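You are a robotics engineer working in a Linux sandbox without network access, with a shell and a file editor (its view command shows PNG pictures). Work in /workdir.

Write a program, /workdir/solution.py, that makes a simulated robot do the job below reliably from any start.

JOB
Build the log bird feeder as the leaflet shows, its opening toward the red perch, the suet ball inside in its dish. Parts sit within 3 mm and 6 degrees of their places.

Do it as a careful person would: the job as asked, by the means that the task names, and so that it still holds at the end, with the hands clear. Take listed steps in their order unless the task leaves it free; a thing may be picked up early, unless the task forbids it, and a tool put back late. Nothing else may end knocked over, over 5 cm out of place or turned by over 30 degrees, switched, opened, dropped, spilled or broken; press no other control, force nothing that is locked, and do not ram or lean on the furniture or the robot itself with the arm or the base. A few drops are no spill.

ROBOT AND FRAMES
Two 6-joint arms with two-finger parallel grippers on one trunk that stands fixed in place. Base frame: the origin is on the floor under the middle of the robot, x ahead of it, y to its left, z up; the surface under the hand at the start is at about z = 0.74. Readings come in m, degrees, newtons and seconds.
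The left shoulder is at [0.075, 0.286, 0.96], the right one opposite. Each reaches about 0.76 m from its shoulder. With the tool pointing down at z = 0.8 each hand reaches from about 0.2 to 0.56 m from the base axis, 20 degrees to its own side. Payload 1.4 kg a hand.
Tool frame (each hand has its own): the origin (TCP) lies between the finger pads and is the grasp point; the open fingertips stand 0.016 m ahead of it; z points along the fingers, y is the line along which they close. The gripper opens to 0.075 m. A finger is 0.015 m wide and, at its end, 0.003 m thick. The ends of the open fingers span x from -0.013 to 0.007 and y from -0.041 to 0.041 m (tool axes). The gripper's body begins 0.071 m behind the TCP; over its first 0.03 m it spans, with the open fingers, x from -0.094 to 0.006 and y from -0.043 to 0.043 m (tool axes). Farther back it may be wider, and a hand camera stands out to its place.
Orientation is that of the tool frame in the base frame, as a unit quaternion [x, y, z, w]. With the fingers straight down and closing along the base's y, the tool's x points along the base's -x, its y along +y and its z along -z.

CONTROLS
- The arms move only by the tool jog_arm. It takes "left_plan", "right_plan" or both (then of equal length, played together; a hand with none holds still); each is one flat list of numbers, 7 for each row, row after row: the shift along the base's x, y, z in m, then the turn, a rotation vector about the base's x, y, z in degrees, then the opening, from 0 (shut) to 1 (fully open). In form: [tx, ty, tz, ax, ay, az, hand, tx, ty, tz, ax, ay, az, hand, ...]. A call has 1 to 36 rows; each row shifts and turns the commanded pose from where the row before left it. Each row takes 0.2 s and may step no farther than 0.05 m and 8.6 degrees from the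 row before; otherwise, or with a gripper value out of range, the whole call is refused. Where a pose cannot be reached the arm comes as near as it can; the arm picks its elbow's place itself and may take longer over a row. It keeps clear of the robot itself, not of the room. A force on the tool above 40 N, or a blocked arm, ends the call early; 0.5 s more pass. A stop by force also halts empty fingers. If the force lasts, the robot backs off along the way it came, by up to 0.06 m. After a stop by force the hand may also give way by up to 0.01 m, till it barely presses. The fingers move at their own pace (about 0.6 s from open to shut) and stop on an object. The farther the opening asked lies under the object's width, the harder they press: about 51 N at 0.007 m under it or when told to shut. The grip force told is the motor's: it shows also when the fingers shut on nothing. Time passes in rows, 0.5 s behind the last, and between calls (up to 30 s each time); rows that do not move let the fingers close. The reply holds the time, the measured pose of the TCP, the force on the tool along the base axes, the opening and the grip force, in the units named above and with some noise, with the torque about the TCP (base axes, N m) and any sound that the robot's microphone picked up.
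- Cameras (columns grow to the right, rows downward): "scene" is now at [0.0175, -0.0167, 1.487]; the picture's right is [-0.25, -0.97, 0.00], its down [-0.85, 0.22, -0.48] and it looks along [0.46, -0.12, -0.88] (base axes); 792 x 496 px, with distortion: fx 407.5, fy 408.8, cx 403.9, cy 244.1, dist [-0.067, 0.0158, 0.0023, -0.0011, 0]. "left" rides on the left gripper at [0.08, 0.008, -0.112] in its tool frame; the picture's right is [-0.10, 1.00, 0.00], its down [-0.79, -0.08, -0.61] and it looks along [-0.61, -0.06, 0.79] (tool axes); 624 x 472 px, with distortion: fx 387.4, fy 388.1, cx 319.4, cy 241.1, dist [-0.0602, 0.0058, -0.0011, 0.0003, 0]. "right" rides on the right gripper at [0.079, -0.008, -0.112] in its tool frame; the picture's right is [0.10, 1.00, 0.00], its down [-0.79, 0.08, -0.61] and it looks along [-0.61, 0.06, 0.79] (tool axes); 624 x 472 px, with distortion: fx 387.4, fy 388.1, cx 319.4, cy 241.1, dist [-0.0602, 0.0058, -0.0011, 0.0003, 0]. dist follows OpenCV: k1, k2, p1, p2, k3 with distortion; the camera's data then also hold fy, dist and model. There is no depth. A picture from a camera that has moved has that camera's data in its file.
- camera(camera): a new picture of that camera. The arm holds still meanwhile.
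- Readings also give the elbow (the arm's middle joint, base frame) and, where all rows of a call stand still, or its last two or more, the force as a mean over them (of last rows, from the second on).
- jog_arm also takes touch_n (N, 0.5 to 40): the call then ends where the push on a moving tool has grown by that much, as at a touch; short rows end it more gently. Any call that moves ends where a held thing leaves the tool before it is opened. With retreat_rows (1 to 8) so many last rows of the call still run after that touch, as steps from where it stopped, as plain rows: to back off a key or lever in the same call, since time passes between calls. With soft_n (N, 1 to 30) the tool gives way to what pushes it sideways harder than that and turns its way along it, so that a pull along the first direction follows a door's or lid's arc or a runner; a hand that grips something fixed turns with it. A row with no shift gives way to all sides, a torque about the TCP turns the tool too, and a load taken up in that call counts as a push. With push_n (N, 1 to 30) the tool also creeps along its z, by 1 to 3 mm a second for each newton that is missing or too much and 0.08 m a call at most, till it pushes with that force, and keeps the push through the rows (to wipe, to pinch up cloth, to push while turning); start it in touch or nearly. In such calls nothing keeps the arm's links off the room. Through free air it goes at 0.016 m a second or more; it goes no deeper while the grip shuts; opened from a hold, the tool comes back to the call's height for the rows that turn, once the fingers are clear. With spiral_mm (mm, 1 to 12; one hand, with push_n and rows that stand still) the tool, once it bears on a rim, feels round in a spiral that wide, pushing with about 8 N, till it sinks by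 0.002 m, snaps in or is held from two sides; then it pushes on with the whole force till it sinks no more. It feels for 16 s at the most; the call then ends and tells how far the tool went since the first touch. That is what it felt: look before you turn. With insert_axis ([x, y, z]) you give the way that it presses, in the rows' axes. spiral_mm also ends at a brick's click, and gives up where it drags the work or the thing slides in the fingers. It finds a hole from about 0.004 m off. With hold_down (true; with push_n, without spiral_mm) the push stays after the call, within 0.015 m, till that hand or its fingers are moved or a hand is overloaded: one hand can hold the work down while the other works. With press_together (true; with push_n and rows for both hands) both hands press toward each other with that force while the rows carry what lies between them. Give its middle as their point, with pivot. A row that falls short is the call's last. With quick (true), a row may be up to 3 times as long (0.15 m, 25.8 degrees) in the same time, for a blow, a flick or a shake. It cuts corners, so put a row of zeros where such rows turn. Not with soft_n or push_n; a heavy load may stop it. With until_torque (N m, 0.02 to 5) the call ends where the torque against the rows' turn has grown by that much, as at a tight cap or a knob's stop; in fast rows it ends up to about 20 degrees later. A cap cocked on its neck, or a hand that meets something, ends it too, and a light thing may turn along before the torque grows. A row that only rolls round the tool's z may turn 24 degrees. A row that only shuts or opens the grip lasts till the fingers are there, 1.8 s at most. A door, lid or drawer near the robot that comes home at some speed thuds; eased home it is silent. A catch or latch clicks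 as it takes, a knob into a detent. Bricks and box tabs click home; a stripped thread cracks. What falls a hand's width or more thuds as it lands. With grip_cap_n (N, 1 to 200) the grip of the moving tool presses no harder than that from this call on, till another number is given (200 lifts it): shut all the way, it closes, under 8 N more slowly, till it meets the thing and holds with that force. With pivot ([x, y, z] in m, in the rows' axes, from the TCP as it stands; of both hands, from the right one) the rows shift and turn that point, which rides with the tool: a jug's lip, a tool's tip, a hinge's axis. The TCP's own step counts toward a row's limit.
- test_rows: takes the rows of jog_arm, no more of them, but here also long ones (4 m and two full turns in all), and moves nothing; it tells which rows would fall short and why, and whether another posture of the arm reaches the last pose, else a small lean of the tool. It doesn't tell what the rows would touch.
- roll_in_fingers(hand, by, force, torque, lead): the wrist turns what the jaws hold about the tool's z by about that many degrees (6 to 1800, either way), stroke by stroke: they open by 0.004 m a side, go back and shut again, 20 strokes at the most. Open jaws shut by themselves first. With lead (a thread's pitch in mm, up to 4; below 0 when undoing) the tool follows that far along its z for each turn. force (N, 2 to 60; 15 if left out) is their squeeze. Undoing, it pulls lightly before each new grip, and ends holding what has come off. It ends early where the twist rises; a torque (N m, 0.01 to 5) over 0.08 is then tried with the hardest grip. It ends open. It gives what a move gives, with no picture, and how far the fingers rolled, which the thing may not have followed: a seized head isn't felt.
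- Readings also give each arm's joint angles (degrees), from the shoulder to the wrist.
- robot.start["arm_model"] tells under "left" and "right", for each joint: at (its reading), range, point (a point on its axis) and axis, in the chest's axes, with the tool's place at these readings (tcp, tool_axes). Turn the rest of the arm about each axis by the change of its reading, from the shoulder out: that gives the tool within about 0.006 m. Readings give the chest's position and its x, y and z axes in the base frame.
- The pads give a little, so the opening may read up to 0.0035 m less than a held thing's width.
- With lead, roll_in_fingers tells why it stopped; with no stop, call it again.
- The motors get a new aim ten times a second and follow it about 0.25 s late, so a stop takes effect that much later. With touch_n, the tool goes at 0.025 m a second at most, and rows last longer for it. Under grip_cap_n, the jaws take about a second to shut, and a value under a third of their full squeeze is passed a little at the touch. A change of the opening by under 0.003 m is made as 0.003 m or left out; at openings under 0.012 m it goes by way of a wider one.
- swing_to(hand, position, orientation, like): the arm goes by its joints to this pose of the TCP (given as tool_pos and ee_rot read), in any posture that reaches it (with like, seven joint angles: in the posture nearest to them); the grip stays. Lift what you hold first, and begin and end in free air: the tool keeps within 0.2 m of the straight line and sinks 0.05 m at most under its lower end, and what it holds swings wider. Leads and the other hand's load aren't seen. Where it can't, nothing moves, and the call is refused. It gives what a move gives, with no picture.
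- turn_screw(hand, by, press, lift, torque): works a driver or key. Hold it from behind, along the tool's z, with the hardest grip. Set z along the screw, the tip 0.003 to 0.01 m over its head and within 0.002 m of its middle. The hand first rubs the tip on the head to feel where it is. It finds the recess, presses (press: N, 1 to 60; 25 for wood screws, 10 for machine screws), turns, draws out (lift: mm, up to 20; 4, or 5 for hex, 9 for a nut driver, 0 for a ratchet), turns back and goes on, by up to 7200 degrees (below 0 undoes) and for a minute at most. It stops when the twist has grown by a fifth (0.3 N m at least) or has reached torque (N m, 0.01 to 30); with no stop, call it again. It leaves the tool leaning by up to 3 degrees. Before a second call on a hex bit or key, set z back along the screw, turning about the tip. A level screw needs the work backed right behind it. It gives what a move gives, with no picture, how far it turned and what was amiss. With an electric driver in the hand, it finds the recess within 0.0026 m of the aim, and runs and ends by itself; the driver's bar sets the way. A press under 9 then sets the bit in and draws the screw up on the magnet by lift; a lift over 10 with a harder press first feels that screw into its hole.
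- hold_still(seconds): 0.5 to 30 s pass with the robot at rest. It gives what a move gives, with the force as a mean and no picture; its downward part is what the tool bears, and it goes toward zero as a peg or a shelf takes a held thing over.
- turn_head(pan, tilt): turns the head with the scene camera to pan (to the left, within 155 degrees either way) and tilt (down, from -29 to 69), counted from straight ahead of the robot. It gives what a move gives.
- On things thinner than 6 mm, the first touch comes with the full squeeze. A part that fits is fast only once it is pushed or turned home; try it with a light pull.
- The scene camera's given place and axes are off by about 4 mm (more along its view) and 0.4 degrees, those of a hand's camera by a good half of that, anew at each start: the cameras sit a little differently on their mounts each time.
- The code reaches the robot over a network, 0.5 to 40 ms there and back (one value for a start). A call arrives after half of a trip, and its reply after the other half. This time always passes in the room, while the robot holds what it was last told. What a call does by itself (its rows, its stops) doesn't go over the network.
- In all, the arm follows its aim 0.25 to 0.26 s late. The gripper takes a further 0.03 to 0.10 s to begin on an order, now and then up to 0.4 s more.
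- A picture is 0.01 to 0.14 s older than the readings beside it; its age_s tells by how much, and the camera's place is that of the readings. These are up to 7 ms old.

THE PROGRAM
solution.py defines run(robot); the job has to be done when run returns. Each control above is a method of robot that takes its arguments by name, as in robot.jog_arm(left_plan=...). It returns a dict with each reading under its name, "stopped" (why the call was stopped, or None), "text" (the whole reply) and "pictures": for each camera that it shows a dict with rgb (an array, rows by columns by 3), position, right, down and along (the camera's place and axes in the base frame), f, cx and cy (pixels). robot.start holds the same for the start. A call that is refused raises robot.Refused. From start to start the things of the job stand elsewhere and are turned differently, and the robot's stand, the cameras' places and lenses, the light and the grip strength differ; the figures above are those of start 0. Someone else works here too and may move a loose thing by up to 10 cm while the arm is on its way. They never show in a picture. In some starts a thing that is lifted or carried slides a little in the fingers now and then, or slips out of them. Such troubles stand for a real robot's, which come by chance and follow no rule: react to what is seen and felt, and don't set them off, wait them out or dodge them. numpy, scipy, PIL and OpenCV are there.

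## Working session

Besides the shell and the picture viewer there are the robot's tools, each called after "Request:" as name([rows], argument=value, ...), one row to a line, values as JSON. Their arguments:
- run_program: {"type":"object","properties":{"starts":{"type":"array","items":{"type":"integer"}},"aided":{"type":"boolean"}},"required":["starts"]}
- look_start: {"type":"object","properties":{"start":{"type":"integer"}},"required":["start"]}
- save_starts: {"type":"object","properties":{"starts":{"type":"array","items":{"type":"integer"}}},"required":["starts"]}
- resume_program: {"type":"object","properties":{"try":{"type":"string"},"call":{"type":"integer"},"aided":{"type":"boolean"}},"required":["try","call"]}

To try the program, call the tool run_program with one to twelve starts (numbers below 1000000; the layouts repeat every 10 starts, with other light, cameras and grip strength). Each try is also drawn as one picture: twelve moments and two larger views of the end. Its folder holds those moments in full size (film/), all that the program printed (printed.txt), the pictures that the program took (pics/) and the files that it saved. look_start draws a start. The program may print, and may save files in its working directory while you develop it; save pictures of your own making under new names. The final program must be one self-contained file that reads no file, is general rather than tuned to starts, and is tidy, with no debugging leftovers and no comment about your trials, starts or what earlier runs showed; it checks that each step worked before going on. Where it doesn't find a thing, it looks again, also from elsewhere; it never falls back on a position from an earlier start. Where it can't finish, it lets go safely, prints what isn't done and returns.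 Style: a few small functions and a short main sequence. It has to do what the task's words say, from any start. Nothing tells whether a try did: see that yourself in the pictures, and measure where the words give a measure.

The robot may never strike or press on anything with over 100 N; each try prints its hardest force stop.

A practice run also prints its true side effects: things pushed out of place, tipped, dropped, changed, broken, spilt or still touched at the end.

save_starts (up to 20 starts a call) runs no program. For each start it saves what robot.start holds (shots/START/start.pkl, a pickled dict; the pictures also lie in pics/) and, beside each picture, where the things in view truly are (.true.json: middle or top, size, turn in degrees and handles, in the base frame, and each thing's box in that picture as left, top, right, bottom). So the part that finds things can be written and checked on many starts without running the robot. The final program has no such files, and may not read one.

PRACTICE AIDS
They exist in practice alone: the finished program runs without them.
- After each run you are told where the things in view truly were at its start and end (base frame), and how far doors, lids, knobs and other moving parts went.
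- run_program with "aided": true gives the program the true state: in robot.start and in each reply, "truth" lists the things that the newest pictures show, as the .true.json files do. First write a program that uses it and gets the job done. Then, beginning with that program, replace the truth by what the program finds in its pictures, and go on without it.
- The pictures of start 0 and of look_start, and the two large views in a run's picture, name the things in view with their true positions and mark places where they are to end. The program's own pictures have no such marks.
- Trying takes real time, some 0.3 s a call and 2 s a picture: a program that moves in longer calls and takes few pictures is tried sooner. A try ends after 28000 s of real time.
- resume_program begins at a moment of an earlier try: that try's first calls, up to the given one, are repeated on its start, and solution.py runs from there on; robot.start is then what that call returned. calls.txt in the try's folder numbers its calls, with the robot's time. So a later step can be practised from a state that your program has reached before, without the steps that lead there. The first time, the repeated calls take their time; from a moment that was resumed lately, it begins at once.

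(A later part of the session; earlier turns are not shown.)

View /workdir/view/a.png

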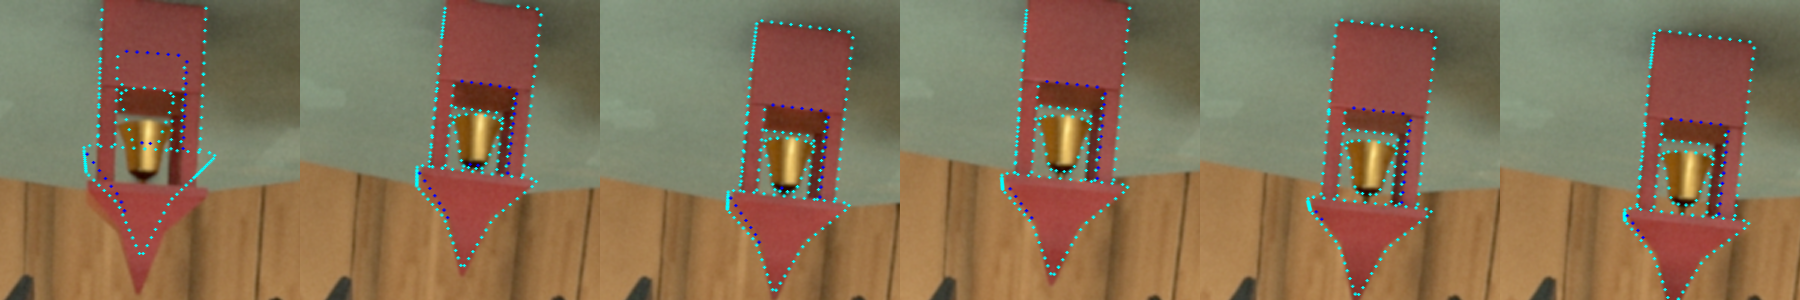

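```bash
cd /workdir; wc -l src/*.py; cat src/h_work.py
```

```text
   81 src/a_geometry.py
  170 src/b_shapes.py
   35 src/c_colour.py
  257 src/d_vision.py
  180 src/dd_search.py
   57 src/e_kinematics.py
  177 src/f_arm.py
  343 src/g_plan.py
  557 src/h_work.py
 1857 total
# ---------------------------------------------------------------- what the robot knows of the table

COLOUR_GROUPS = [["leaflet"], ["base"], ["roof"] * 2, ["ridge"], ["long"] * 3 + ["stub"] * 2,
                 ["gable"] * 2 + ["cross"] * 4 + ["ball"], ["turret"], ["dish"]]
LOOK_ALIKES = {"cross": "gable", "gable": "cross"}
SEATED_SPREAD = spread([0.6, 0.6, 0.3], [0.6, 0.3, 0.5])
UNSEATED_SPREAD = spread([5, 3, 4], [8, 4, 3])
GRIPPED_SPREAD = spread([1, 0.7, 1], [0.6, 1, 0.6])
HELD_SPREAD = spread([1.5, 0.1, 1.5], [0.2, 1.5, 0.2])
SLID_SPREAD = spread([5, 0.05, 5], [0.1, 10, 0.1])


def wobble(part):
    """Covariance of the turret's roll between the fingers, which touch only its thin eaves."""
    axis = part.local[:3, 0] * 3 * DEG * (part.kind == "turret")
    step = np.r_[np.cross(apply(part.local, [0, 0, 0.0425]), axis), axis]
    return np.outer(step, step)


class Bench:
    """The two arms, the things on the table, and the looks that keep their poses up to date."""

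    def __init__(self, robot):
        self.robot, self.arms = robot, [Arm(robot, side) for side in SIDE]
        self.limbs = [body for arm in self.arms for body in arm.bodies]
        self.things, self.strays, self.seated = [], [], {}
        self.table, self.outlines, self.strangers = None, [], list(self.arms)
        self.dice = np.random.default_rng(0)

    @property
    def base(self):
        return next(iter(self.loose("base")), None)

    @property
    def holder(self):
        return next((arm for arm in self.arms if arm.held), None)

    @property
    def due(self):
        return next((step for step in STEPS if step.number not in self.seated), None)

    def loose(self, *kinds):
        return [thing for thing in self.things if thing.kind in kinds and not thing.parent]

    def missing(self, kinds):
        return list((Counter(kinds) - Counter(thing.kind for thing in self.things)).elements())

    def around(self, part):
        return [thing for thing in self.things if thing is not part] + self.limbs

    def other(self, arm):
        return self.arms[arm is self.arms[0]]

    def nearer_arm(self, point):
        return min(self.arms, key=lambda arm: arm.distance(point))

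    def ground(self, without=(), also=()):
        return Ground(self.table, [thing for thing in self.things if thing not in without] + list(also))

    def route(self, arm, posture):
        return way_to(arm, posture, self.ground([arm.held], self.other(arm).bodies))

    def park(self, arm):
        if length(arm.aim - arm.rest) > 0.1:
            arm.follow([arm.rest] if self.table is None else self.route(arm, arm.rest))

    def forget(self, part):
        """Marks a part as gone astray, so that the next survey searches for it."""
        part.attach(None)
        self.things.remove(part)
        self.strays.append(part)
        self.seated = {number: other for number, other in self.seated.items() if other is not part}

    def head_view(self):
        picture = self.robot.camera(camera="scene")["pictures"]["scene"]
        return View(picture, Body(camera_pose(picture)))

    def survey(self):
        """Looks over the table with the arms out of the way, and from elsewhere for what is missing or astray."""
        for part in [thing for thing in self.things if thing.parent]:
            if part not in [*self.seated.values(), *(arm.held for arm in self.arms)]:
                self.forget(part)
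        for arm in sorted(self.arms, key=lambda arm: bool(arm.held)):
            self.park(arm)
        known, view, (pan, tilt) = list(self.things), self.head_view(), self.robot.start["head pan, tilt"]
        if not self.take_stock(view):
            for aside in (-20, 20):
                self.robot.turn_head(pan=pan + aside, tilt=tilt - 5)
                self.take_stock(self.head_view())
            self.robot.turn_head(pan=pan, tilt=tilt)
        if not self.base:
            raise Trouble("the base is not to be seen")
        while self.strangers:
            self.get_to_know(self.strangers[-1])
            self.strangers.pop()
        if not self.holder:
            self.round_up(view, [thing for thing in self.loose(*FACES) if thing not in known])

    def take_stock(self, view):
        """Forgets what is no longer in its place, searches the bare table for what is missing and tells whether all is found."""
        if self.table is None:
            self.table = on_plane(view, cloth_outline(view))[:, :2]
        if self.base:
            self.follow_up(view)
        search = Search(view, self.things + self.limbs)
        for group in COLOUR_GROUPS:
            self.things += search.find(self.missing(group))
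            if group == ["leaflet"]:
                search.keep_within(cloth_outline(view))
        for thing in self.loose("leaflet", *FACES):
            thing.prior = thing.local, leeway(thing, 3, 0.2 / thing.shape.high[0])
        return not self.missing(sum(COLOUR_GROUPS, []))

    def follow_up(self, view):
        """Fits the known things to a view from the head, and forgets those that it does not bear out."""
        def attempt():
            priors = {thing: (thing.local, leeway(thing, 3, 3)) for thing in self.things if not thing.parent}
            self.outlines = fit([view], self.things, priors, (4, 2), self.limbs)[0]
            return self.support(house)[0], self.outlines, {thing: thing.local for thing in priors}

        house = [self.base, *self.seated.values()]
        best = attempt()
        if best[0] < 0.4:
            align_roughly(view, house, self.base, leeway(self.base, 50, 15), self.limbs)
            best = max(best, attempt(), key=itemgetter(0))
        _, self.outlines, poses = best
        place(poses)
        for part in self.loose(*FACES):
            if not self.seen(part, 0.42):
                self.forget(part)
        for part in house[1:]:
            if part.kind not in FAINT_EDGES and not self.seen(part, 0.18, 12):
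                self.forget(part)

    def round_up(self, view, found):
        """Looks closely for each part that is missing or was astray, as it may lie on something."""
        kinds = Counter(self.missing(step.kind for step in STEPS)) | Counter(stray.kind for stray in self.strays)
        for kind in kinds.elements():
            leads = [part for part in found if part.kind == kind][:1]
            self.things, found = ([thing for thing in things if thing not in leads] for things in (self.things, found))
            strays, clues = [stray for stray in self.strays if stray.kind == kind][:1], Clues(view, self.around(None))
            guesses = [part.local for part in leads] + tumbled_poses([clues], kind)[:1] + [stray.local for stray in strays]
            self.strays = [stray for stray in self.strays if stray not in strays]
            elsewhere = on_table(*self.dice.uniform((0.25, -0.6), (0.7, 0.5)), 0)
            self.things += self.inspect(kind, clues, [*guesses, elsewhere]) or leads
        for step in STEPS:
            for part in self.loose(step.kind):
                if step.number not in self.seated and self.sits(part, step):
                    self.put_in_seat(part, step)
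                    self.seated[step.number] = part

    def inspect(self, kind, from_head, guesses):
        """Views each place where a part may be from two sides, until it is found."""
        for T in guesses:
            point = np.minimum(apply(T, SHAPES[kind].middle), [1, 1, TABLE_Z + 0.08]) + 0.07 * UP
            arm, clues = self.nearer_arm(point), [from_head]
            for aside in (-40, 40):
                self.watch(arm, point, arm.bearing(point) + aside, 0.22, 0)
                self.look(arm)
                clues.append(Clues(self.outlines[0].view, self.around(None)))
            self.park(arm)
            if part := locate(clues, kind, guesses, self.things):
                part.prior, part.inspected = (part.local, leeway(part, 3, 3)), True
                return [part]

    def seat_of(self, part, step):
        """Of the seat's equal poses the one nearest to the part's, in the base's frame."""
        return min(step.seat @ symmetries(part.kind), key=lambda T: length(offset(self.base.world @ T, part.world)[3:]))

    def put_in_seat(self, part, step):
        part.local, part.parent = self.seat_of(part, step), self.base
        part.prior = part.local, spread([3, 3, 0.5], 0.5) if part.kind == "ball" else SEATED_SPREAD

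    def sits(self, part, step):
        middle = pose(part.shape.middle)
        error = offset(self.base.world @ self.seat_of(part, step) @ middle, part.world @ middle)
        return length(error[:3]) < 0.006 if part.kind == "ball" else length(error[:3]) < 0.0027 and length(error[3:]) < 4 * DEG

    def support(self, things):
        shares, amounts = np.array([outline.support(things) for outline in self.outlines]).T
        return shares @ amounts / (amounts.sum() + 1e-6), amounts.sum()

    def seen(self, thing, share=0.28, least=4):
        """Whether the last look agrees with the thing's pose, or had no view of it."""
        found, amount = self.support([thing])
        return found > share * FAINT_EDGES.get(thing.kind, 1) or amount < least

    def look(self, *arms, at=None, guesses=()):
        """Fits the hands and the things around them to new pictures; a part looked at may have moved."""
        views = [View(arm.picture(), arm.camera) for arm in arms]
        hands = {arm.hand: arm.expect() for arm in arms}
        things = [t for t in self.things if any(v.holds(v.project(apply(t.world, t.shape.spots)), -30).any() for v in views)]
        things = things or [self.base]
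        movers = [body for body in dict.fromkeys(b for thing in things for b in thing.chain()) if body.prior]
        before = {body: body.local for body in [*hands, *movers]}
        held = [arm.held for arm in self.arms if arm.held]
        standing = [thing for thing in things if thing not in held]

        def attempt(poses, searches=(), reaches=(10, 5, 3, 2)):
            place(poses)
            for search in searches:
                align_roughly(*search)
            self.outlines, doubts = fit(views, things, hands | {body: body.prior for body in movers}, reaches, self.limbs)
            return self.support(things)[0], self.outlines, doubts, {body: body.local for body in before}

        best = attempt(before)
        searches = [(outline.view, standing, hand, doubt, self.limbs + held) for outline, (hand, (_, doubt)) in zip(self.outlines, hands.items())
                    if outline.support(standing)[0] < 0.45 or doubt[:3, :3].trace() > 0.007 ** 2]
        if searches:
            best = max(best, attempt(before, searches), key=itemgetter(0))
        place(best[3])
        if at in things and self.find_again(views, at, guesses):
            best = attempt({}, reaches=(4, 2))
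        share, self.outlines, doubts, _ = best
        if share < 0.2:
            return place(before)
        for arm in arms:
            arm.learn(doubts[arm.hand])
        for thing in standing:
            if thing.prior and not thing.parent:
                thing.prior = thing.local, doubts[thing] + leeway(thing, 0.5, 0.4)

    def find_again(self, views, part, guesses):
        """Tests whether a part has slid in the fingers, been moved on the table or missed its seat."""
        mover = part if part.prior else part.parent
        freedom = SLID_SPREAD + wobble(part) if mover is not part else UNSEATED_SPREAD if part.parent else leeway(part, 25, 10)
        moved_on = refit(views, part, mover, freedom, self.around(part), guesses)
        if moved_on:
            mover.prior = mover.local, mover.prior[1]
        return moved_on

    def mistaken(self, part):
        """Whether the last look shows the part to be its look-alike, in which case all such parts are sorted anew."""
        if part.kind not in LOOK_ALIKES or part.parent:
            return False
        search, kinds = Search(self.outlines[0].view, self.around(part)), (part.kind, LOOK_ALIKES[part.kind])
        (own, _, _), (other, sure, twin) = (search.judged(kind, part.local) for kind in kinds)
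        if sure and other > 1.3 * own:
            self.things = [thing for thing in self.things if thing not in self.loose(*kinds)] + [twin]
        return twin in self.things

    def watch(self, arm, point, bearing, distance, best_tilt=26):
        """Points an arm's camera at a point, looking along about that bearing."""
        arm.grip = FULL_OPENING
        aside, tilt, farther = np.meshgrid([-24, -12, 0, 12, 24], range(0, 56, 6), [0, 0.02, 0.05, 0.1])
        sight = turn("y", -30) @ shift(z=-distance - farther) @ turn("y", 30) @ pose(-MOUNTS[arm.side][:3, 3])
        tools = (pose(point) @ turn("z", bearing + aside) @ turn("y", -tilt) @ DOWN @ sight).reshape(-1, 4, 4)
        cost = effort(arm, shift(z=-0.015) @ tools, arm.grip, self.ground(also=self.other(arm).bodies), 0.015)
        cost += (farther * 10 + np.abs(tilt - best_tilt) / 40 + (aside / 35) ** 2).ravel() + nearness(arm, tools, self.other(arm))
        if np.isfinite(cost.min()):
            arm.follow(self.route(arm, arm.angles_for(tools[cost.argmin()])))

    def get_to_know(self, arm):
        """Looks at the table from several postures to learn the arm's errors."""
        near = sorted(self.things, key=lambda thing: arm.distance(thing.world[:3, 3]))[:8]
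        bearings = sorted(arm.bearing(thing.middle) for thing in near)
        postures = np.array([(bearings[4], 30, 80, 62, 0, 0), (bearings[2], 35, 85, 45, 0, 70), (bearings[5], 22, 108, 22, 0, -35)]) * DEG
        pictures = []
        for posture in postures[::-1]:
            arm.follow(self.route(arm, posture))
            pictures.append(arm.picture())
        arm.find_fingers(pictures)
        for posture in postures:
            arm.follow(self.route(arm, posture))
            self.look(arm)
        self.park(arm)


def place(poses):
    for body, local in poses.items():
        body.local = local


# ---------------------------------------------------------------- handling the parts

GRIP_FORCE = {"ball": 3.5, "dish": 16, "turret": 25}
AIM_CHANGES = np.array([(0, 0), (0, 0), (-3, 0), (3, 0), (0, 2), (0, -2)]) * MM


def stray(points, T, wanted, way):
    """How far points at one pose lie from those at another: the most across a way, and the most along it."""
    apart = apply(T, points) - apply(wanted, points)
    return length(apart - np.outer(apart @ way, way)).max(), (apart @ way).max()


def confirm(bench, part, expected_at):
    if bench.mistaken(part):
        raise Trouble(f"what was taken for a {part.kind} is none")
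    bare = bench.outlines[0].view.bareness(part) > 0.2 and part.kind != "dish" and not part.inspected
    if bare or not bench.seen(part, 0.12 if part.inspected else 0.28) or length(part.middle - expected_at) > 0.012:
        bench.forget(part)
        raise Trouble(f"the {part.kind} is not where it was")


def hover(bench, arm, part, goal, way, tolerance, helpers=(), first_gap=0.0):
    """Travels to where goal() says, from the given way, and corrects by sight until the hand is there."""
    was_at = part.middle
    for attempt in range(5):
        gap = first_gap * (attempt == 0)
        start = pose(way * (gap + 0.015)) @ goal()
        far = length(offset(start, arm.hand.world) * [1, 1, 1, 0.2, 0.2, 0.2]) > 0.04
        arm.glide(pose(way * gap) @ goal(), start, bench.route(arm, arm.angles_for(start))[:-1] if far else ())
        arm.settle()
        bench.look(arm, *helpers, at=part)
        if not part.parent:
            confirm(bench, part, was_at)
        points = apply(arm.held_pose(), arm.held.shape.corners * 0.7) if arm.held else PAD
        if stray(points, arm.hand.world, goal(), way)[0] < tolerance and not gap:
            return


def close_on(arm, part, hold, approach):
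    miss = offset(part.world @ approach, arm.hand.world) * [1, 0, 1, 0, 1, 0]
    for force in (7, 200):
        arm.set_grip(0, grip_cap_n=min(force, GRIP_FORCE.get(part.kind, force)))
    if arm.opening < hold.width * 0.6:
        arm.set_grip(hold.width + 0.02)
        raise Trouble(f"the fingers missed the {part.kind}")
    arm.held, arm.good_hold = part, np.allclose(hold.tools, approach, atol=0.15)
    part.local, part.parent, part.prior = inverse(hold.tools @ nudge(miss) @ PINCH), arm.pinch, None
    arm.pinch.local, arm.pinch.prior = PINCH, (PINCH, GRIPPED_SPREAD + wobble(part))


def measure_hold(bench, arm, *helpers):
    bench.look(arm, *helpers, at=arm.held)
    arm.pinch.prior = arm.pinch.local, HELD_SPREAD + wobble(arm.held)


def let_go(arm, way, distance=0.045, onto=None):
    part, arm.held = arm.held, None
    if part.parent is arm.pinch:
        part.attach(onto)
        part.prior = part.local, spread(1, 1)
    arm.set_grip(arm.opening + RELEASE_GAP)
    arm.glide(pose(way * distance) @ arm.hand.world, pace=0.3)


def pick_up(bench, arm, part, pick):
    arm.grip = pick.opening
    hover(bench, arm, part, lambda: shift(z=0.045) @ part.world @ pick.approach, UP, 0.005)
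    for _ in range(3):
        start = shift(z=0.04) @ part.world @ pick.approach
        arm.glide(part.world @ pick.approach, start, [arm.angles_for(start)])
        if arm.force[2] < 6:
            arm.settle()
        bench.look(arm)
        across, above = stray(PAD, arm.hand.world, part.world @ pick.approach, UP)
        if across < 0.003 and above < 0.0045:
            break
    for _ in range(3):
        if arm.force[2] > 9:
            arm.glide(shift(z=0.002) @ arm.hand.world)
    close_on(arm, part, pick, pick.approach)
    arm.glide(shift(z=0.045) @ arm.hand.world, pace=0.3)
    measure_hold(bench, arm)


def draw_near(bench, arm, part):
    """Hooks the shut fingertips behind a part that is too far to grasp, and slides it toward the shoulder."""
    spots = apply(part.world, part.shape.spots)
    spot = min(spots[spots[:, 2] > part.middle[2]], key=arm.distance)
    homeward = unit((arm.shoulder[:3, 3] - spot) * [1, 1, 0])
    tip = np.r_[(0.93 * spot + 0.07 * part.middle - 0.023 * homeward)[:2], TABLE_Z + 0.009]
    tool = pose(tip) @ turn("z", arm.bearing(tip)) @ turn("y", -56) @ DOWN @ shift(-0.008, 0, -0.016)
    swept = np.vstack([apply(tool, hand_points(0)), spots]) + 0.04 * homeward + 0.01 * UP
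    if arm.distance(spot) < 0.5 or np.isinf(bench.ground(bench.loose(*FACES)).crowding(swept)):
        raise Trouble(f"the {part.kind} cannot be grasped where it lies")
    arm.grip, hook = 0, inverse(part.world) @ tool
    hover(bench, arm, part, lambda: shift(z=0.05) @ part.world @ hook, UP, 0.005, first_gap=0.05)
    for step in (0 * UP, 0.005 * homeward - 0.01 * UP, 0.1 * homeward - 0.01 * UP, 0.1 * homeward + 0.06 * UP):
        arm.glide(pose(step) @ part.world @ hook)
    bench.things.remove(part)


def set_down(bench, arm, spot):
    part = arm.held
    hover(bench, arm, part, lambda: shift(z=0.015) @ spot @ inverse(arm.held_pose()), UP, 0.008)
    arm.glide(spot @ inverse(arm.held_pose()))
    let_go(arm, UP)
    part.local = spot


def set_in(bench, arm, target, step):
    """Lowers the held part into its seat, and lets go once it is seen to have engaged."""
    part, helper, way = arm.held, bench.other(arm), (bench.base.world @ step.seat)[:3, 2]
    arm.follow(bench.route(arm, arm.angles_for(pose(way * (step.depth + 0.03)) @ target @ inverse(arm.held_pose()))), 0.8)
    bench.watch(helper, apply(target, part.shape.middle), -55 * SIDE[helper.side], 0.38)
    bench.look(arm, helper, at=part)
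    if bench.support([bench.base, *bench.seated.values()])[0] < 0.2:
        raise Trouble("the base is not where it was")
    for change in AIM_CHANGES:
        aim = target @ shift(*change)
        hover(bench, arm, part, lambda: pose(way * (step.depth + 0.002)) @ aim @ inverse(arm.held_pose()), way, 0.0015, [helper])
        arm.glide(aim @ inverse(arm.held_pose()), pace=0.12)
        bench.look(arm, helper, at=part)
        if stray(part.shape.corners * 0.6, part.world, target, way)[1] < step.depth * 0.33:
            break
        arm.glide(pose(way * (step.depth + 0.01)) @ arm.hand.world)
    else:
        arm.good_hold = False
        raise Trouble(f"the {part.kind} does not go into its seat")
    from_above = abs(arm.hand.world[:3, 1] @ way) < 0.5
    let_go(arm, way if from_above else -arm.hand.world[:3, 2], onto=bench.base)


def check_seat(bench, arm, part, step):
    """Looks with both hands whether a part that was let go sits in its seat."""
    let_go_at = part.local
    for bearing in (None, 50, 0):
        if bearing is not None:
            bench.watch(arm, part.middle, -bearing * SIDE[arm.side], 0.24)
        bench.put_in_seat(part, step)
        bench.look(arm, bench.other(arm), at=part, guesses=[let_go_at])
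        if bench.sits(part, step) and bench.seen(part, 0.2):
            bench.seated[step.number] = part
            return
    raise Trouble(f"the {part.kind} does not sit right")


def hand_over(bench, giver, meeting, hold):
    part, taker = giver.held, bench.other(giver)
    giver.follow(bench.route(giver, giver.angles_for(meeting @ inverse(giver.held_pose()))), 0.8)
    taker.grip, way = min(hold.width + 0.025, FULL_OPENING), -(part.world @ hold.tools)[:3, 2]
    hover(bench, taker, part, lambda: part.world @ hold.tools @ shift(z=-0.04), way, 0.0025, [giver], 0.025)
    taker.glide(part.world @ hold.tools)
    bench.look(taker, giver)
    close_on(taker, part, hold, hold.tools)
    let_go(giver, -giver.hand.world[:3, 2], 0.06)
    measure_hold(bench, taker, giver)
    bench.park(giver)


def recover(bench):
    """After trouble: draws the hands back and looks over the table."""
    for arm in sorted(bench.arms, key=lambda arm: bool(arm.held)):
        if length(arm.aim - arm.rest) < 0.1:
            continue
        arm.unlucky.append(arm.q)
        if not arm.held:
            arm.set_grip(max(arm.grip, arm.opening + RELEASE_GAP * (arm.grip == 0)))
        arm.glide(shift(z=0.03) @ arm.hand.world if arm.held else arm.hand.world @ shift(z=-0.04))
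    bench.survey()


# ---------------------------------------------------------------- the job

MOST_TRIES = 16


def easiest(bench, parts, ground):
    """Of some parts the one that is easiest to pick up: the cost, the part and each arm's picks."""
    for skews in (3, 60):
        options = [(part, [(arm, picks_of(part, arm, ground, skews)) for arm in bench.arms]) for part in parts]
        best = min(((min(picks.cost.min(initial=99) for _, picks in each), part, each) for part, each in options), key=itemgetter(0))
        if best[0] < EASY:
            break
    return best


def neighbours(bench, thing, distance):
    return [part for part in bench.loose(*FACES) if 0 < length((part.world - thing.world)[:2, 3]) < distance]


def walled_in_later(bench):
    """A part behind the base that the finished walls would make hard to reach."""
    house = [Body(step.seat, step.kind, bench.base) for step in STEPS]
    for part in neighbours(bench, bench.base, 0.28):
        due = max(i for i, step in enumerate(STEPS) if step.kind == part.kind)
        if part.world[0, 3] > bench.base.world[0, 3] + 0.04:
            later = easiest(bench, [part], bench.ground(also=house[:due]))[0]
            if later > EASY + 1 and later > easiest(bench, [part], bench.ground())[0] * 1.2 + 2:
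                return part


def in_the_way(bench, part, cost):
    """A neighbour that is better moved before the part is picked up."""
    for thing in neighbours(bench, part, 0.17) if cost > 2 * EASY else ():
        if easiest(bench, [part], bench.ground([thing]))[0] + easiest(bench, [thing], bench.ground())[0] + EASY < cost:
            return thing


def propped_up(bench):
    """The highest of the parts that have fallen onto other things."""
    return max((part for part in bench.loose(*FACES) if not lies_flat(part)), key=lambda part: part.middle[2], default=None)


def journey(bench, part, to_seat=True):
    seat = bench.base.world @ bench.due.seat if to_seat and part.kind == bench.due.kind else None
    return Journey(part.kind, seat, bench.arms, bench.ground([part]))


def fetch(bench):
    """Picks up the part that is due, or one that has to be moved before it."""
    part = propped_up(bench) or walled_in_later(bench)
    if not part:
        if not bench.loose(bench.due.kind):
            raise Trouble(f"the {bench.due.kind} is not to be seen")
        cost, part, _ = easiest(bench, bench.loose(bench.due.kind), bench.ground())
        part = in_the_way(bench, part, cost) or part
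    leg = journey(bench, part).next_leg(easiest(bench, [part], bench.ground())[2])
    arm = bench.nearer_arm(part.middle)
    if not leg.action or (part.kind == "roof" and arm.distance(part.middle) > 0.6 and leg.hold.cost > EASY):
        draw_near(bench, arm, part)
    else:
        pick_up(bench, leg.arm, part, leg.hold)


def carry_on(bench):
    """Takes the held part one leg further: to its seat if it is due, else to a handier place."""
    arm, step = bench.holder, bench.due
    part, hold = arm.held, Holds(inverse(arm.held_pose())[None], np.array([arm.opening]), np.zeros(1))
    plan = journey(bench, part, arm.good_hold)
    leg = plan.next_leg([(arm, hold)])
    if leg.action == "seat":
        set_in(bench, arm, leg.target, step)
        check_seat(bench, arm, part, step)
    elif leg.action == "hand":
        hand_over(bench, arm, leg.target, leg.taker_hold)
    else:
        set_down(bench, arm, leg.target if leg.action else plan.last_resort(arm))


def advance(bench):
    if not bench.holder:
        fetch(bench)
    if bench.holder:
        carry_on(bench)
    if not bench.holder:
        bench.survey()


def went_well(action, bench):
    try:
        action(bench)
        return True
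    except (Trouble, bench.robot.Refused, ValueError, LookupError, cv2.error) as trouble:
        print(f"Trouble: {trouble}")
        return False


def carry_out(action, bench):
    """Does something or recovers from its trouble; tells whether the work can go on."""
    return any(went_well(attempt, bench) for attempt in (action, recover, recover, recover))


def run(robot):
    bench, tries = Bench(robot), Counter()
    going = carry_out(Bench.survey, bench)
    while going and bench.due and tries[bench.due.number] < MOST_TRIES:
        tries[bench.due.number] += 1
        going = carry_out(advance, bench)
    for _ in range(3):
        if bench.holder:
            bench.holder.good_hold = False
            carry_out(advance, bench)
    if bench.due:
        print("Not done:", ", ".join(step.kind for step in STEPS if step.number not in bench.seated))
```

```bash
cd /workdir; cat src/g_plan.py
```

```text
# ---------------------------------------------------------------- ways to hold the parts

Holds = namedtuple("Holds", "tools width cost")
PAD = np.array(box((-5, 1, 7), [0], (2, 8, 14))) * MM
ACROSS = {"x": turn("z", 90), "y": np.eye(4), "z": turn("x", 90)}

# The axis along which the fingers close, the width there, and the box in which they may pinch (mm).
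FACES = {
    "cross": [("y", 18, (-70, 0, 7), (70, 0, 25)), ("z", 32, (-28, -5, 16), (28, 5, 16))],
    "long": [("y", 18, (-90, 0, 7), (90, 0, 25)), ("z", 32, (-48, -5, 16), (48, 5, 16))],
    "stub": [("y", 18, (-25, 0, 7), (25, 0, 25)), ("x", 50, (0, -10, 3), (0, 10, 29)),
             ("z", 32, (16, -5, 16), (21, 5, 16)), ("z", 32, (-21, -5, 16), (-16, 5, 16))],
    "gable": [("y", 18, (-70, 0, 12), (70, 0, 34)), ("z", 49, (-1, -5, 24.5), (1, 5, 24.5))],
    "ridge": [("y", 14, (-105, 0, 12), (105, 0, 24)), ("z", 30, (-50, -5, 15), (50, 5, 15))],
    "roof": [("y", 12, (-95, -13, 16), (95, -13, 21)), ("z", 6, (78, -42, 3), (100, 42, 3)),
             ("z", 6, (-100, -42, 3), (-78, 42, 3))],
    "turret": [("y", 28, (-8, 0, 24), (8, 0, 38))],
    "dish": [("y", 54, (-3, 0, 15), (3, 0, 18)), ("y", 54, (-3, 0, 2), (3, 0, 6))],
    "ball": [("y", 40, (-1, 0, 21), (1, 0, 22))],
}


def symmetries(kind):
    count = {"roof": 1, "turret": 4, "dish": 24, "ball": 24}.get(kind, 2)
    turns = turn("z", np.arange(count) * 360 / count)
    flipped = turns @ shift(z=0.032) @ turn("x", 180)
    return np.vstack([turns, flipped]) if kind in ("cross", "long", "stub") else turns


def hold_cost(kind, tools, width):
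    """Good holds are central, cover the pads, and leave the part in the camera's view and clear of the hand."""
    shape = SHAPES[kind]
    inside = shape.gaps(apply(tools, PAD).reshape(-1, 3)).min(1).reshape(len(tools), -1) < 0
    cover = np.ones(len(tools)) if kind in ("turret", "dish") else inside.mean(1)
    x, y, z = np.moveaxis(apply(inverse(tools), shape.points[::1 + len(shape.points) // 300]) / MM, -1, 0)
    under_finger = (z < 18) & (x < 12) & (x > -12 + 0.85 * (z - 16))
    struck = (z < -50) | (under_finger & (np.abs(y) > width / MM / 2 + 1.5))
    unseen = (x - 80 > -0.14 * (z + 112)).any(1)
    lever = length((tools @ PINCH)[:, :3, 3] - shape.middle)
    return np.where(struck.any(1) | (cover < 0.3), np.inf, 4 * (1 - cover) ** 2 + (lever / 0.06) ** 2 + 0.6 * unseen)


@functools.cache
def holds_of(kind, count=2500):
    dice, found = np.random.default_rng(0), []
    for axis, width, low, high in FACES[kind]:
        tools = (dice.choice(symmetries(kind), count) @ shift(*dice.uniform(low, high, (count, 3)).T * MM) @ ACROSS[axis]
                 @ turn("y", dice.uniform(0, 360, count)) @ turn("z", dice.choice([0, 180], count)) @ inverse(PINCH))
        found.append((tools, np.full(count, width * MM), hold_cost(kind, tools, width * MM)))
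    holds = Holds(*map(np.concatenate, zip(*found)))
    return cheapest(holds, holds.cost, len(holds.cost))


def cheapest(options, cost, count):
    """The possible options at a new cost; of too many, the cheaper ones and some others."""
    order = np.argsort(cost)[:np.isfinite(cost).sum()]
    if len(order) > count:
        order = order[np.unique((np.linspace(0, 0.85, count) ** 3 * (len(order) - count)).astype(int) + np.arange(count))]
    return type(options)(*(field[order] for field in options._replace(cost=cost)))


# ---------------------------------------------------------------- room to move

def thinned(points, spacing):
    kept, room = [], np.full(len(points), np.inf)
    while room.max() > spacing:
        kept.append(points[room.argmax()])
        room = np.minimum(room, length(points - kept[-1]))
    return np.array(kept)


FINGER_POINTS = np.vstack([SHAPES["finger"].corners, thinned(SHAPES["finger"].points[SHAPES["finger"].points[:, 2] > -0.03], 0.005),
                           thinned(SHAPES["finger"].points, 0.016)])
PALM_POINTS = thinned(np.vstack([SHAPES["palm"].corners, SHAPES["palm"].points]), 0.016)


def hand_points(opening):
    finger = FINGER_POINTS + np.multiply.outer(opening / 2, [0, 1, 0])[..., None, :]
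    return np.concatenate([finger, finger * [1, -1, 1], np.broadcast_to(PALM_POINTS, (*np.shape(opening), *PALM_POINTS.shape))], -2)


class Ground:
    """Height maps of the table and what stands on it, grown by three margins."""
    CELL, CORNER, SIZE, MARGINS = 0.002, np.array([-0.4, -1.1]), np.array([750, 1100]), (0.002, 0.006, 0.014)

    def __init__(self, table, bodies):
        x, y = np.ogrid[:self.SIZE[0], :self.SIZE[1]]
        x, y = x * self.CELL + self.CORNER[0], y * self.CELL + self.CORNER[1]
        (near, right), (far, left) = table.min(0), table.max(0)
        over_table = (x > max(near, 0.185)) & (x < far) & (y > right - 0.03) & (y < left + 0.03)
        height = np.where(over_table, 0, np.where(np.hypot(x - 0.06, np.abs(y) - 0.3) < 0.47, 0.9, 2)).astype(np.float32)
        for body in bodies:
            low, patch = self.patch(body.kind, body.world.tobytes())
            window = height[low[0]:low[0] + patch.shape[0], low[1]:low[1] + patch.shape[1]]
            np.maximum(window, patch, out=window)
        self.maps = []
        for margin in self.MARGINS:
            brush = cv2.getStructuringElement(cv2.MORPH_ELLIPSE, (2 * round(margin / self.CELL) + 1,) * 2)
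            self.maps.append(np.maximum(cv2.dilate(height, brush) + margin * 0.7, TABLE_Z + 0.002 + margin / 4))

    @classmethod
    def cells(cls, points):
        return np.clip((points[..., :2] - cls.CORNER) / cls.CELL + 0.5, 0, cls.SIZE - 1).astype(int)

    @classmethod
    @functools.lru_cache(100)
    def patch(cls, kind, placing):
        T, shape = np.frombuffer(placing).reshape(4, 4), SHAPES[kind]
        cells = cls.cells(apply(T, shape.corners))
        low, high = cells.min(0), cells.max(0) + 1
        grid = np.moveaxis(np.mgrid[low[0]:high[0], low[1]:high[1]], 0, -1) * cls.CELL + cls.CORNER - T[:2, 3]
        rays = np.c_[grid.reshape(-1, 2) / 50, np.full(grid.size // 2, -1)]
        distance = shape.cast(50 * T[2, :3], rays @ T[:3, :3])[0]
        return low, (T[2, 3] + 50 - distance).reshape(grid.shape[:2])

    def depths(self, points):
        """For each margin, how deep the deepest of each set of points lies in the ground."""
        cells = self.cells(points) @ [self.SIZE[1], 1]
        return np.array([(height.take(cells) - points[..., 2]).max(-1) for height in self.maps])

    def crowding(self, points):
        tight, close, near = self.depths(points)
        return np.where(tight > 0.002, np.inf, np.maximum(tight, 0) / 0.0004 + 1.5 * np.clip(close / 0.006, 0, 1) + 0.4 * np.clip(near / 0.006, 0, 1))


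def strain(arm, tools):
    """Grows as the arm nears full stretch, a joint's end or a posture in which it has had trouble."""
    q = arm.true_angles(tools)
    bent = np.minimum(q[..., 2], q[..., 2] - arm.errors[1, 2] + 2 * DEG) / DEG
    room = np.minimum(q - arm.errors[1] - JOINT_LOW, JOINT_HIGH - q + arm.errors[1]) / DEG
    room[..., 2] = np.where(bent < 90, 90, room[..., 2])
    cost = (np.maximum(48 - bent, 0) / 20) ** 2 + ((np.maximum(12 - room, 0) / 8) ** 2).sum(-1)
    cost += sum(2 * np.exp(-(length(q - arm.errors[1] - posture) / 0.3) ** 2) for posture in arm.unlucky)
    return np.where((bent > 20) & (room > 1).all(-1), cost, np.inf)


def effort(arm, tools, opening, ground, rise=0.035):
    """The cost of coming down into these tool poses."""
    cost = strain(arm, tools)
    for chunk in np.array_split(np.argwhere(np.isfinite(cost)), 1 + np.isfinite(cost).sum() // 2000):
        at = tuple(chunk.T)
        cost[at] = np.maximum(cost[at], strain(arm, shift(z=rise) @ tools[at])) + 1 + tools[at][:, 2, 2]
        cost[at] += ground.crowding(apply(tools[at], hand_points(np.broadcast_to(opening, cost.shape)[at])))
    return cost


def nearness(arm, tools, other):
    """Grows as an arm with its tool in these poses comes close to the other arm."""
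    links = arm.links_at(arm.angles_for(tools))
    points = np.concatenate([apply(T, body.shape.spots[:30]) for T, body in zip(links, arm.bodies)], 1).reshape(-1, 3)
    gaps = np.min([body.shape.gaps(apply(inverse(body.world), points)).min(1) for body in other.bodies], 0)
    return (np.maximum(0.06 - gaps.reshape(len(tools), -1).min(1), 0) / 0.012) ** 2


def way_to(arm, goal, ground):
    """A short chain of postures that takes the arm, and what it holds, over everything to the goal."""
    points = hand_points(max(arm.grip, arm.opening))[::2]
    if arm.held:
        points = np.vstack([points, apply(arm.held_pose(), arm.held.shape.spots[:60])])

    def raised(q):
        high = np.r_[q[0], np.array([5, 88, 55, 0]) * DEG, q[5]]
        return np.array([q + share * (high - q) - [0, lift * DEG, 0, 0, 0, 0] for share, lift in (
            (0, 0), (0.15, 0), (0.3, 0), (0.6, 0), (1, 0), (0, 4), (0, 9), (0, 18), (0.25, 9), (0.5, 14))])

    def cost(a, b):
        _, wrist, tool = arm.links_at(np.linspace(a, b, 16 + int(np.abs(b - a).max() * 10)))
        tight, _, near = ground.depths(np.concatenate([apply(tool, points), apply(wrist, SHAPES["wrist"].corners)], -2))
        span = length((b - a) * [1, 1, 0.7, 0.5, 0.4, 0.3])
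        return span * (1 + (3000 * np.maximum(tight, 0) + 200 * np.maximum(near + 0.015, 0)).mean(0))

    ups, downs = raised(arm.aim), raised(goal)
    total = cost(arm.aim, ups)[:, None] + cost(ups[:, None], downs) + cost(downs, goal)
    i, j = np.unravel_index(total.argmin(), total.shape)
    return [ups[i]] * bool(i) + [downs[j]] * bool(j) + [goal]


# ---------------------------------------------------------------- planning a part's journey

Picks = namedtuple("Picks", "tools width cost approach opening")
Leg = namedtuple("Leg", "cost action arm hold target taker_hold", defaults=[None] * 5)
RELEASE_GAP, RELEASE_HEIGHT = 0.009, 0.002
EASY = 4


def picks_of(part, arm, ground, skews=4):
    """The holds that an arm can take on a lying part, also with the fingers askew where it is far away."""
    holds, dice = holds_of(part.kind), np.random.default_rng(0)
    placed = part.world @ holds.tools
    index = np.repeat(np.flatnonzero((placed[:, 2, 2] < -0.35) & (np.abs(placed[:, 2, 1]) < 0.6)), skews + 2)
    lean, twist = dice.uniform(-1, 1, (2, len(index))) * [[35], [50]] * (np.arange(len(index)) % (skews + 2) > 1)
    lean, twist = lean * dice.random(len(index)) ** 2, twist * dice.random(len(index)) ** 0.5 * (part.kind != "dish")
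    pinches = placed[index] @ PINCH
    level = unit(np.cross(pinches[:, :3, 1], [0, 0, 1])) * lean[:, None] * DEG
    pinches[:, :3, :3] = turn("z", twist)[:, :3, :3] @ Rotation.from_rotvec(level).as_matrix() @ pinches[:, :3, :3]
    gap = dice.uniform(8, 26, len(index)) + np.hypot(lean, twist) * dice.uniform(0.3, 1, len(index))
    opening, tools = np.minimum(holds.width[index] + gap * MM, FULL_OPENING), pinches @ inverse(PINCH)
    cost = holds.cost[index] + effort(arm, tools, opening, ground) + 3 * (lean != 0) + (lean / 10) ** 2 + (twist / 15) ** 2
    to_end = (part.shape.high[0] - np.abs((holds.tools[index] @ PINCH)[:, 0, 3])) / MM
    cost += (np.maximum(0.5 * np.abs(twist) - to_end, 0) / 3) ** 2
    return cheapest(Picks(holds.tools[index], holds.width[index], cost, inverse(part.world) @ tools, opening), cost, 300)


def seat_costs(kind, seat, arm, holds, ground):
    """For each hold the least cost of setting the part in its seat, and the part's pose for that."""
    leans = np.array([0, -2.5, 2.5, -5, 5, -8, 8] if kind in ("long", "ridge") else [0])
    seat = seat @ shift(z=0.007 if kind == "ball" else RELEASE_HEIGHT)
    poses = (seat @ shift(z=0.007) @ turn("x", leans)[:, None] @ shift(z=-0.007) @ symmetries(kind)).reshape(-1, 4, 4)
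    cost = 1.5 * effort(arm, poses[:, None] @ holds.tools, holds.width + RELEASE_GAP, ground, 0.025)
    cost += np.repeat(np.abs(leans) / 2.5, len(symmetries(kind)))[:, None]
    cost += 2 * (1 + (poses[:, None] @ holds.tools @ arm.camera.local)[..., 2, 2]) ** 2
    return cost.min(0), poses[cost.argmin(0)]


def free_places(kind, ground, count=120):
    """Upright poses for a part on bare table within easy reach, with a cost for being hemmed in."""
    dice, shape = np.random.default_rng(0), SHAPES[kind]
    x, y = dice.uniform(0.27, 0.52, 3000), np.clip(dice.normal(0, dice.choice([0.06, 0.3], 3000)), -0.55, 0.55)
    places = on_table(x, y, dice.uniform(0, 360, len(x)))
    rims = [apply(places, shape.spots * [1, 1, 0] + shape.spot_normals * [room, room, 0] + [0, 0, 0.01]) for room in (0.004, 0.025)]
    touching, hemmed = (ground.depths(rim)[2] > 0 for rim in rims)
    return places[~touching][:count], 0.5 * hemmed[~touching][:count]


def meeting_costs(arm, holds, meetings, ground):
    tools = meetings[:, None] @ holds.tools
    own_side = SIDE[arm.side] * apply(tools, [-WRIST_TO_TCP])[..., 0, 1]
    return effort(arm, tools, holds.width, ground, 0) + (np.maximum(0.12 - own_side, 0) / 0.04) ** 2


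def clash_costs(first, second):
    """Grows as two hands on one part, or on their ways to it, come close to each other."""
    points = hand_points(np.minimum(second.width + 0.025, FULL_OPENING))[:, ::2]
    points = np.concatenate([points - [0, 0, back] for back in (0, 0.03, 0.06)], 1)
    gaps = []
    for tool, width in zip(first.tools, first.width):
        seen = apply(inverse(tool) @ second.tools, points).reshape(-1, 3)
        beside = np.c_[seen[:, 0], np.maximum(np.abs(seen[:, 1]) - width / 2 - 0.008, 0.002), seen[:, 2]]
        gap = np.minimum(SHAPES["palm"].gaps(seen).min(1) - 0.008, SHAPES["finger"].gaps(beside).min(1))
        gaps.append(gap.reshape(len(points), -1).min(1))
    return np.where(np.greater(gaps, 0.005), (0.012 / np.maximum(gaps, 0.005)) ** 2, np.inf)


class Journey:
    """Chooses the next leg for a part: into its seat, onto a handier place on the table, or to the other hand."""

    def __init__(self, kind, seat, arms, ground):
        self.kind, self.seat, self.arms, self.ground = kind, seat, arms, ground

    def places(self):
        return free_places(self.kind, self.ground)

    @functools.cache
    def last_holds(self, arm):
        """The holds with which an arm can seat the part; without a seat, the good ones."""
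        holds = holds_of(self.kind)
        holds = cheapest(holds, holds.cost, 24000 // len(symmetries(self.kind)))
        if self.seat is None:
            return cheapest(holds, np.where(holds.tools[:, 2, 2] < -0.8, holds.cost, np.inf), 40)
        return cheapest(holds, holds.cost + seat_costs(self.kind, self.seat, arm, holds, self.ground)[0], 40)

    def table_costs(self, arm, holds):
        """The cost of each place (and each way up, for logs) with each hold."""
        places, crowding = self.places
        ways = symmetries(self.kind)[::1 + len(symmetries(self.kind)) // 6]
        cost = effort(arm, places[:, None, None] @ ways[:, None] @ holds.tools, holds.width + 0.016, self.ground)
        return cost.min(1) + crowding[:, None] + holds.cost, places[:, None] @ ways[cost.argmin(1)]

    def to_seat(self, arm, holds):
        if self.seat is None:
            return Leg(np.inf)
        cost, poses = seat_costs(self.kind, self.seat, arm, holds, self.ground)
        i = (cost + holds.cost).argmin()
        return Leg(cost[i] + holds.cost[i], "seat", arm, one_of(holds, i), poses[i])

    def onward_costs(self):
        return np.hstack([self.table_costs(arm, self.last_holds(arm))[0] for arm in self.arms]).min(1, initial=25)

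    def to_table(self, arm, holds):
        holds = cheapest(holds, holds.cost, 30)
        cost, poses = self.table_costs(arm, holds)
        cost += 2 + self.onward_costs[:, None]
        place, i = np.unravel_index(cost.argmin(), cost.shape)
        return Leg(cost[place, i], "table", arm, one_of(holds, i), poses[place, i])

    def to_other_hand(self, arm, holds):
        taker, dice = next(other for other in self.arms if other is not arm), np.random.default_rng(0)
        holds, wanted = cheapest(holds, holds.cost, 30), self.last_holds(taker)
        if not len(wanted.cost):
            wanted = Journey(self.kind, None, self.arms, self.ground).last_holds(taker)
            wanted = wanted._replace(cost=wanted.cost + 4 + self.onward_costs.min())
        meetings = shift(dice.uniform(0.34, 0.5, 500), 0, dice.uniform(0.9, 1.04, 500))
        meetings[:, :3, :3] = Rotation.random(500, 0).as_matrix()
        meetings = meetings @ pose(-SHAPES[self.kind].middle)
        cost = ((meeting_costs(arm, holds, meetings, self.ground) + holds.cost)[:, :, None] + clash_costs(holds, wanted)
                + (meeting_costs(taker, wanted, meetings, self.ground) + wanted.cost)[:, None] + 6)
        meeting, i, j = np.unravel_index(cost.argmin(), cost.shape)
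        return Leg(cost[meeting, i, j], "hand", arm, one_of(holds, i), meetings[meeting], one_of(wanted, j))

    def last_resort(self, arm):
        """A pose in which a part in an awkward hold can be let go on the table, whichever way up it comes."""
        tools = (self.places[0][:, None] @ turn("y", range(-60, 61, 20)) @ DOWN).reshape(-1, 4, 4)
        points = np.vstack([apply(arm.held_pose(), arm.held.shape.corners), hand_points(arm.opening) + [0, 0, 0.004]])
        tools = shift(z=TABLE_Z + 0.002 - apply(tools, points)[..., 2].min(1)) @ tools
        poses = tools @ arm.held_pose()
        return poses[(effort(arm, tools, arm.opening + 0.016, self.ground) - 20 * poses[:, 2, 2] + 300 * poses[:, 2, 3]).argmin()]

    def next_leg(self, options):
        """The best leg from any of these (arm, holds)."""
        best = Leg(np.inf)
        for plan, good_enough in ((self.to_seat, 5), (self.to_table, 14), (self.to_other_hand, 0)):
            legs = [plan(arm, holds) for arm, holds in options if len(holds.cost)]
            best = min([best, *legs], key=lambda leg: leg.cost)
            if best.cost < good_enough:
                break
        return best


def one_of(options, index):
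    return type(options)(*(field[index] for field in options))


def in_house(x, y, z, yaw=0):
    return shift(x * MM, y * MM, z * MM) @ turn("z", yaw)


FRONT_ROOF = in_house(0, -35.75, 140.1) @ turn("x", ROOF_PITCH) @ shift(y=-0.015)

# The leaflet's steps: each part, its seat on the base (the perch is at -y) and how deep it engages (mm).
Step = namedtuple("Step", "number kind seat depth")
STEPS = [Step(number, kind, seat, depth * MM) for number, (kind, seat, depth) in enumerate([
    ("dish", in_house(0, 0, 22), 7), ("ball", in_house(0, 0, 26), 20),
    ("cross", in_house(-65, 0, 33, 90), 14), ("cross", in_house(65, 0, 33, 90), 14),
    ("long", in_house(0, 45, 51), 14), ("stub", in_house(-65, -45, 51), 14), ("stub", in_house(65, -45, 51), 14),
    ("cross", in_house(-65, 0, 69, 90), 14), ("cross", in_house(65, 0, 69, 90), 14),
    ("long", in_house(0, 45, 87), 14), ("long", in_house(0, -45, 87), 14),
    ("gable", in_house(-65, 0, 105, 90), 14), ("gable", in_house(65, 0, 105, 90), 14),
    ("ridge", in_house(0, 0, 138), 16),
    ("roof", turn("z", 180) @ FRONT_ROOF, 12), ("roof", FRONT_ROOF, 12),
    ("turret", in_house(0, 0, 168), 14),
])]
```

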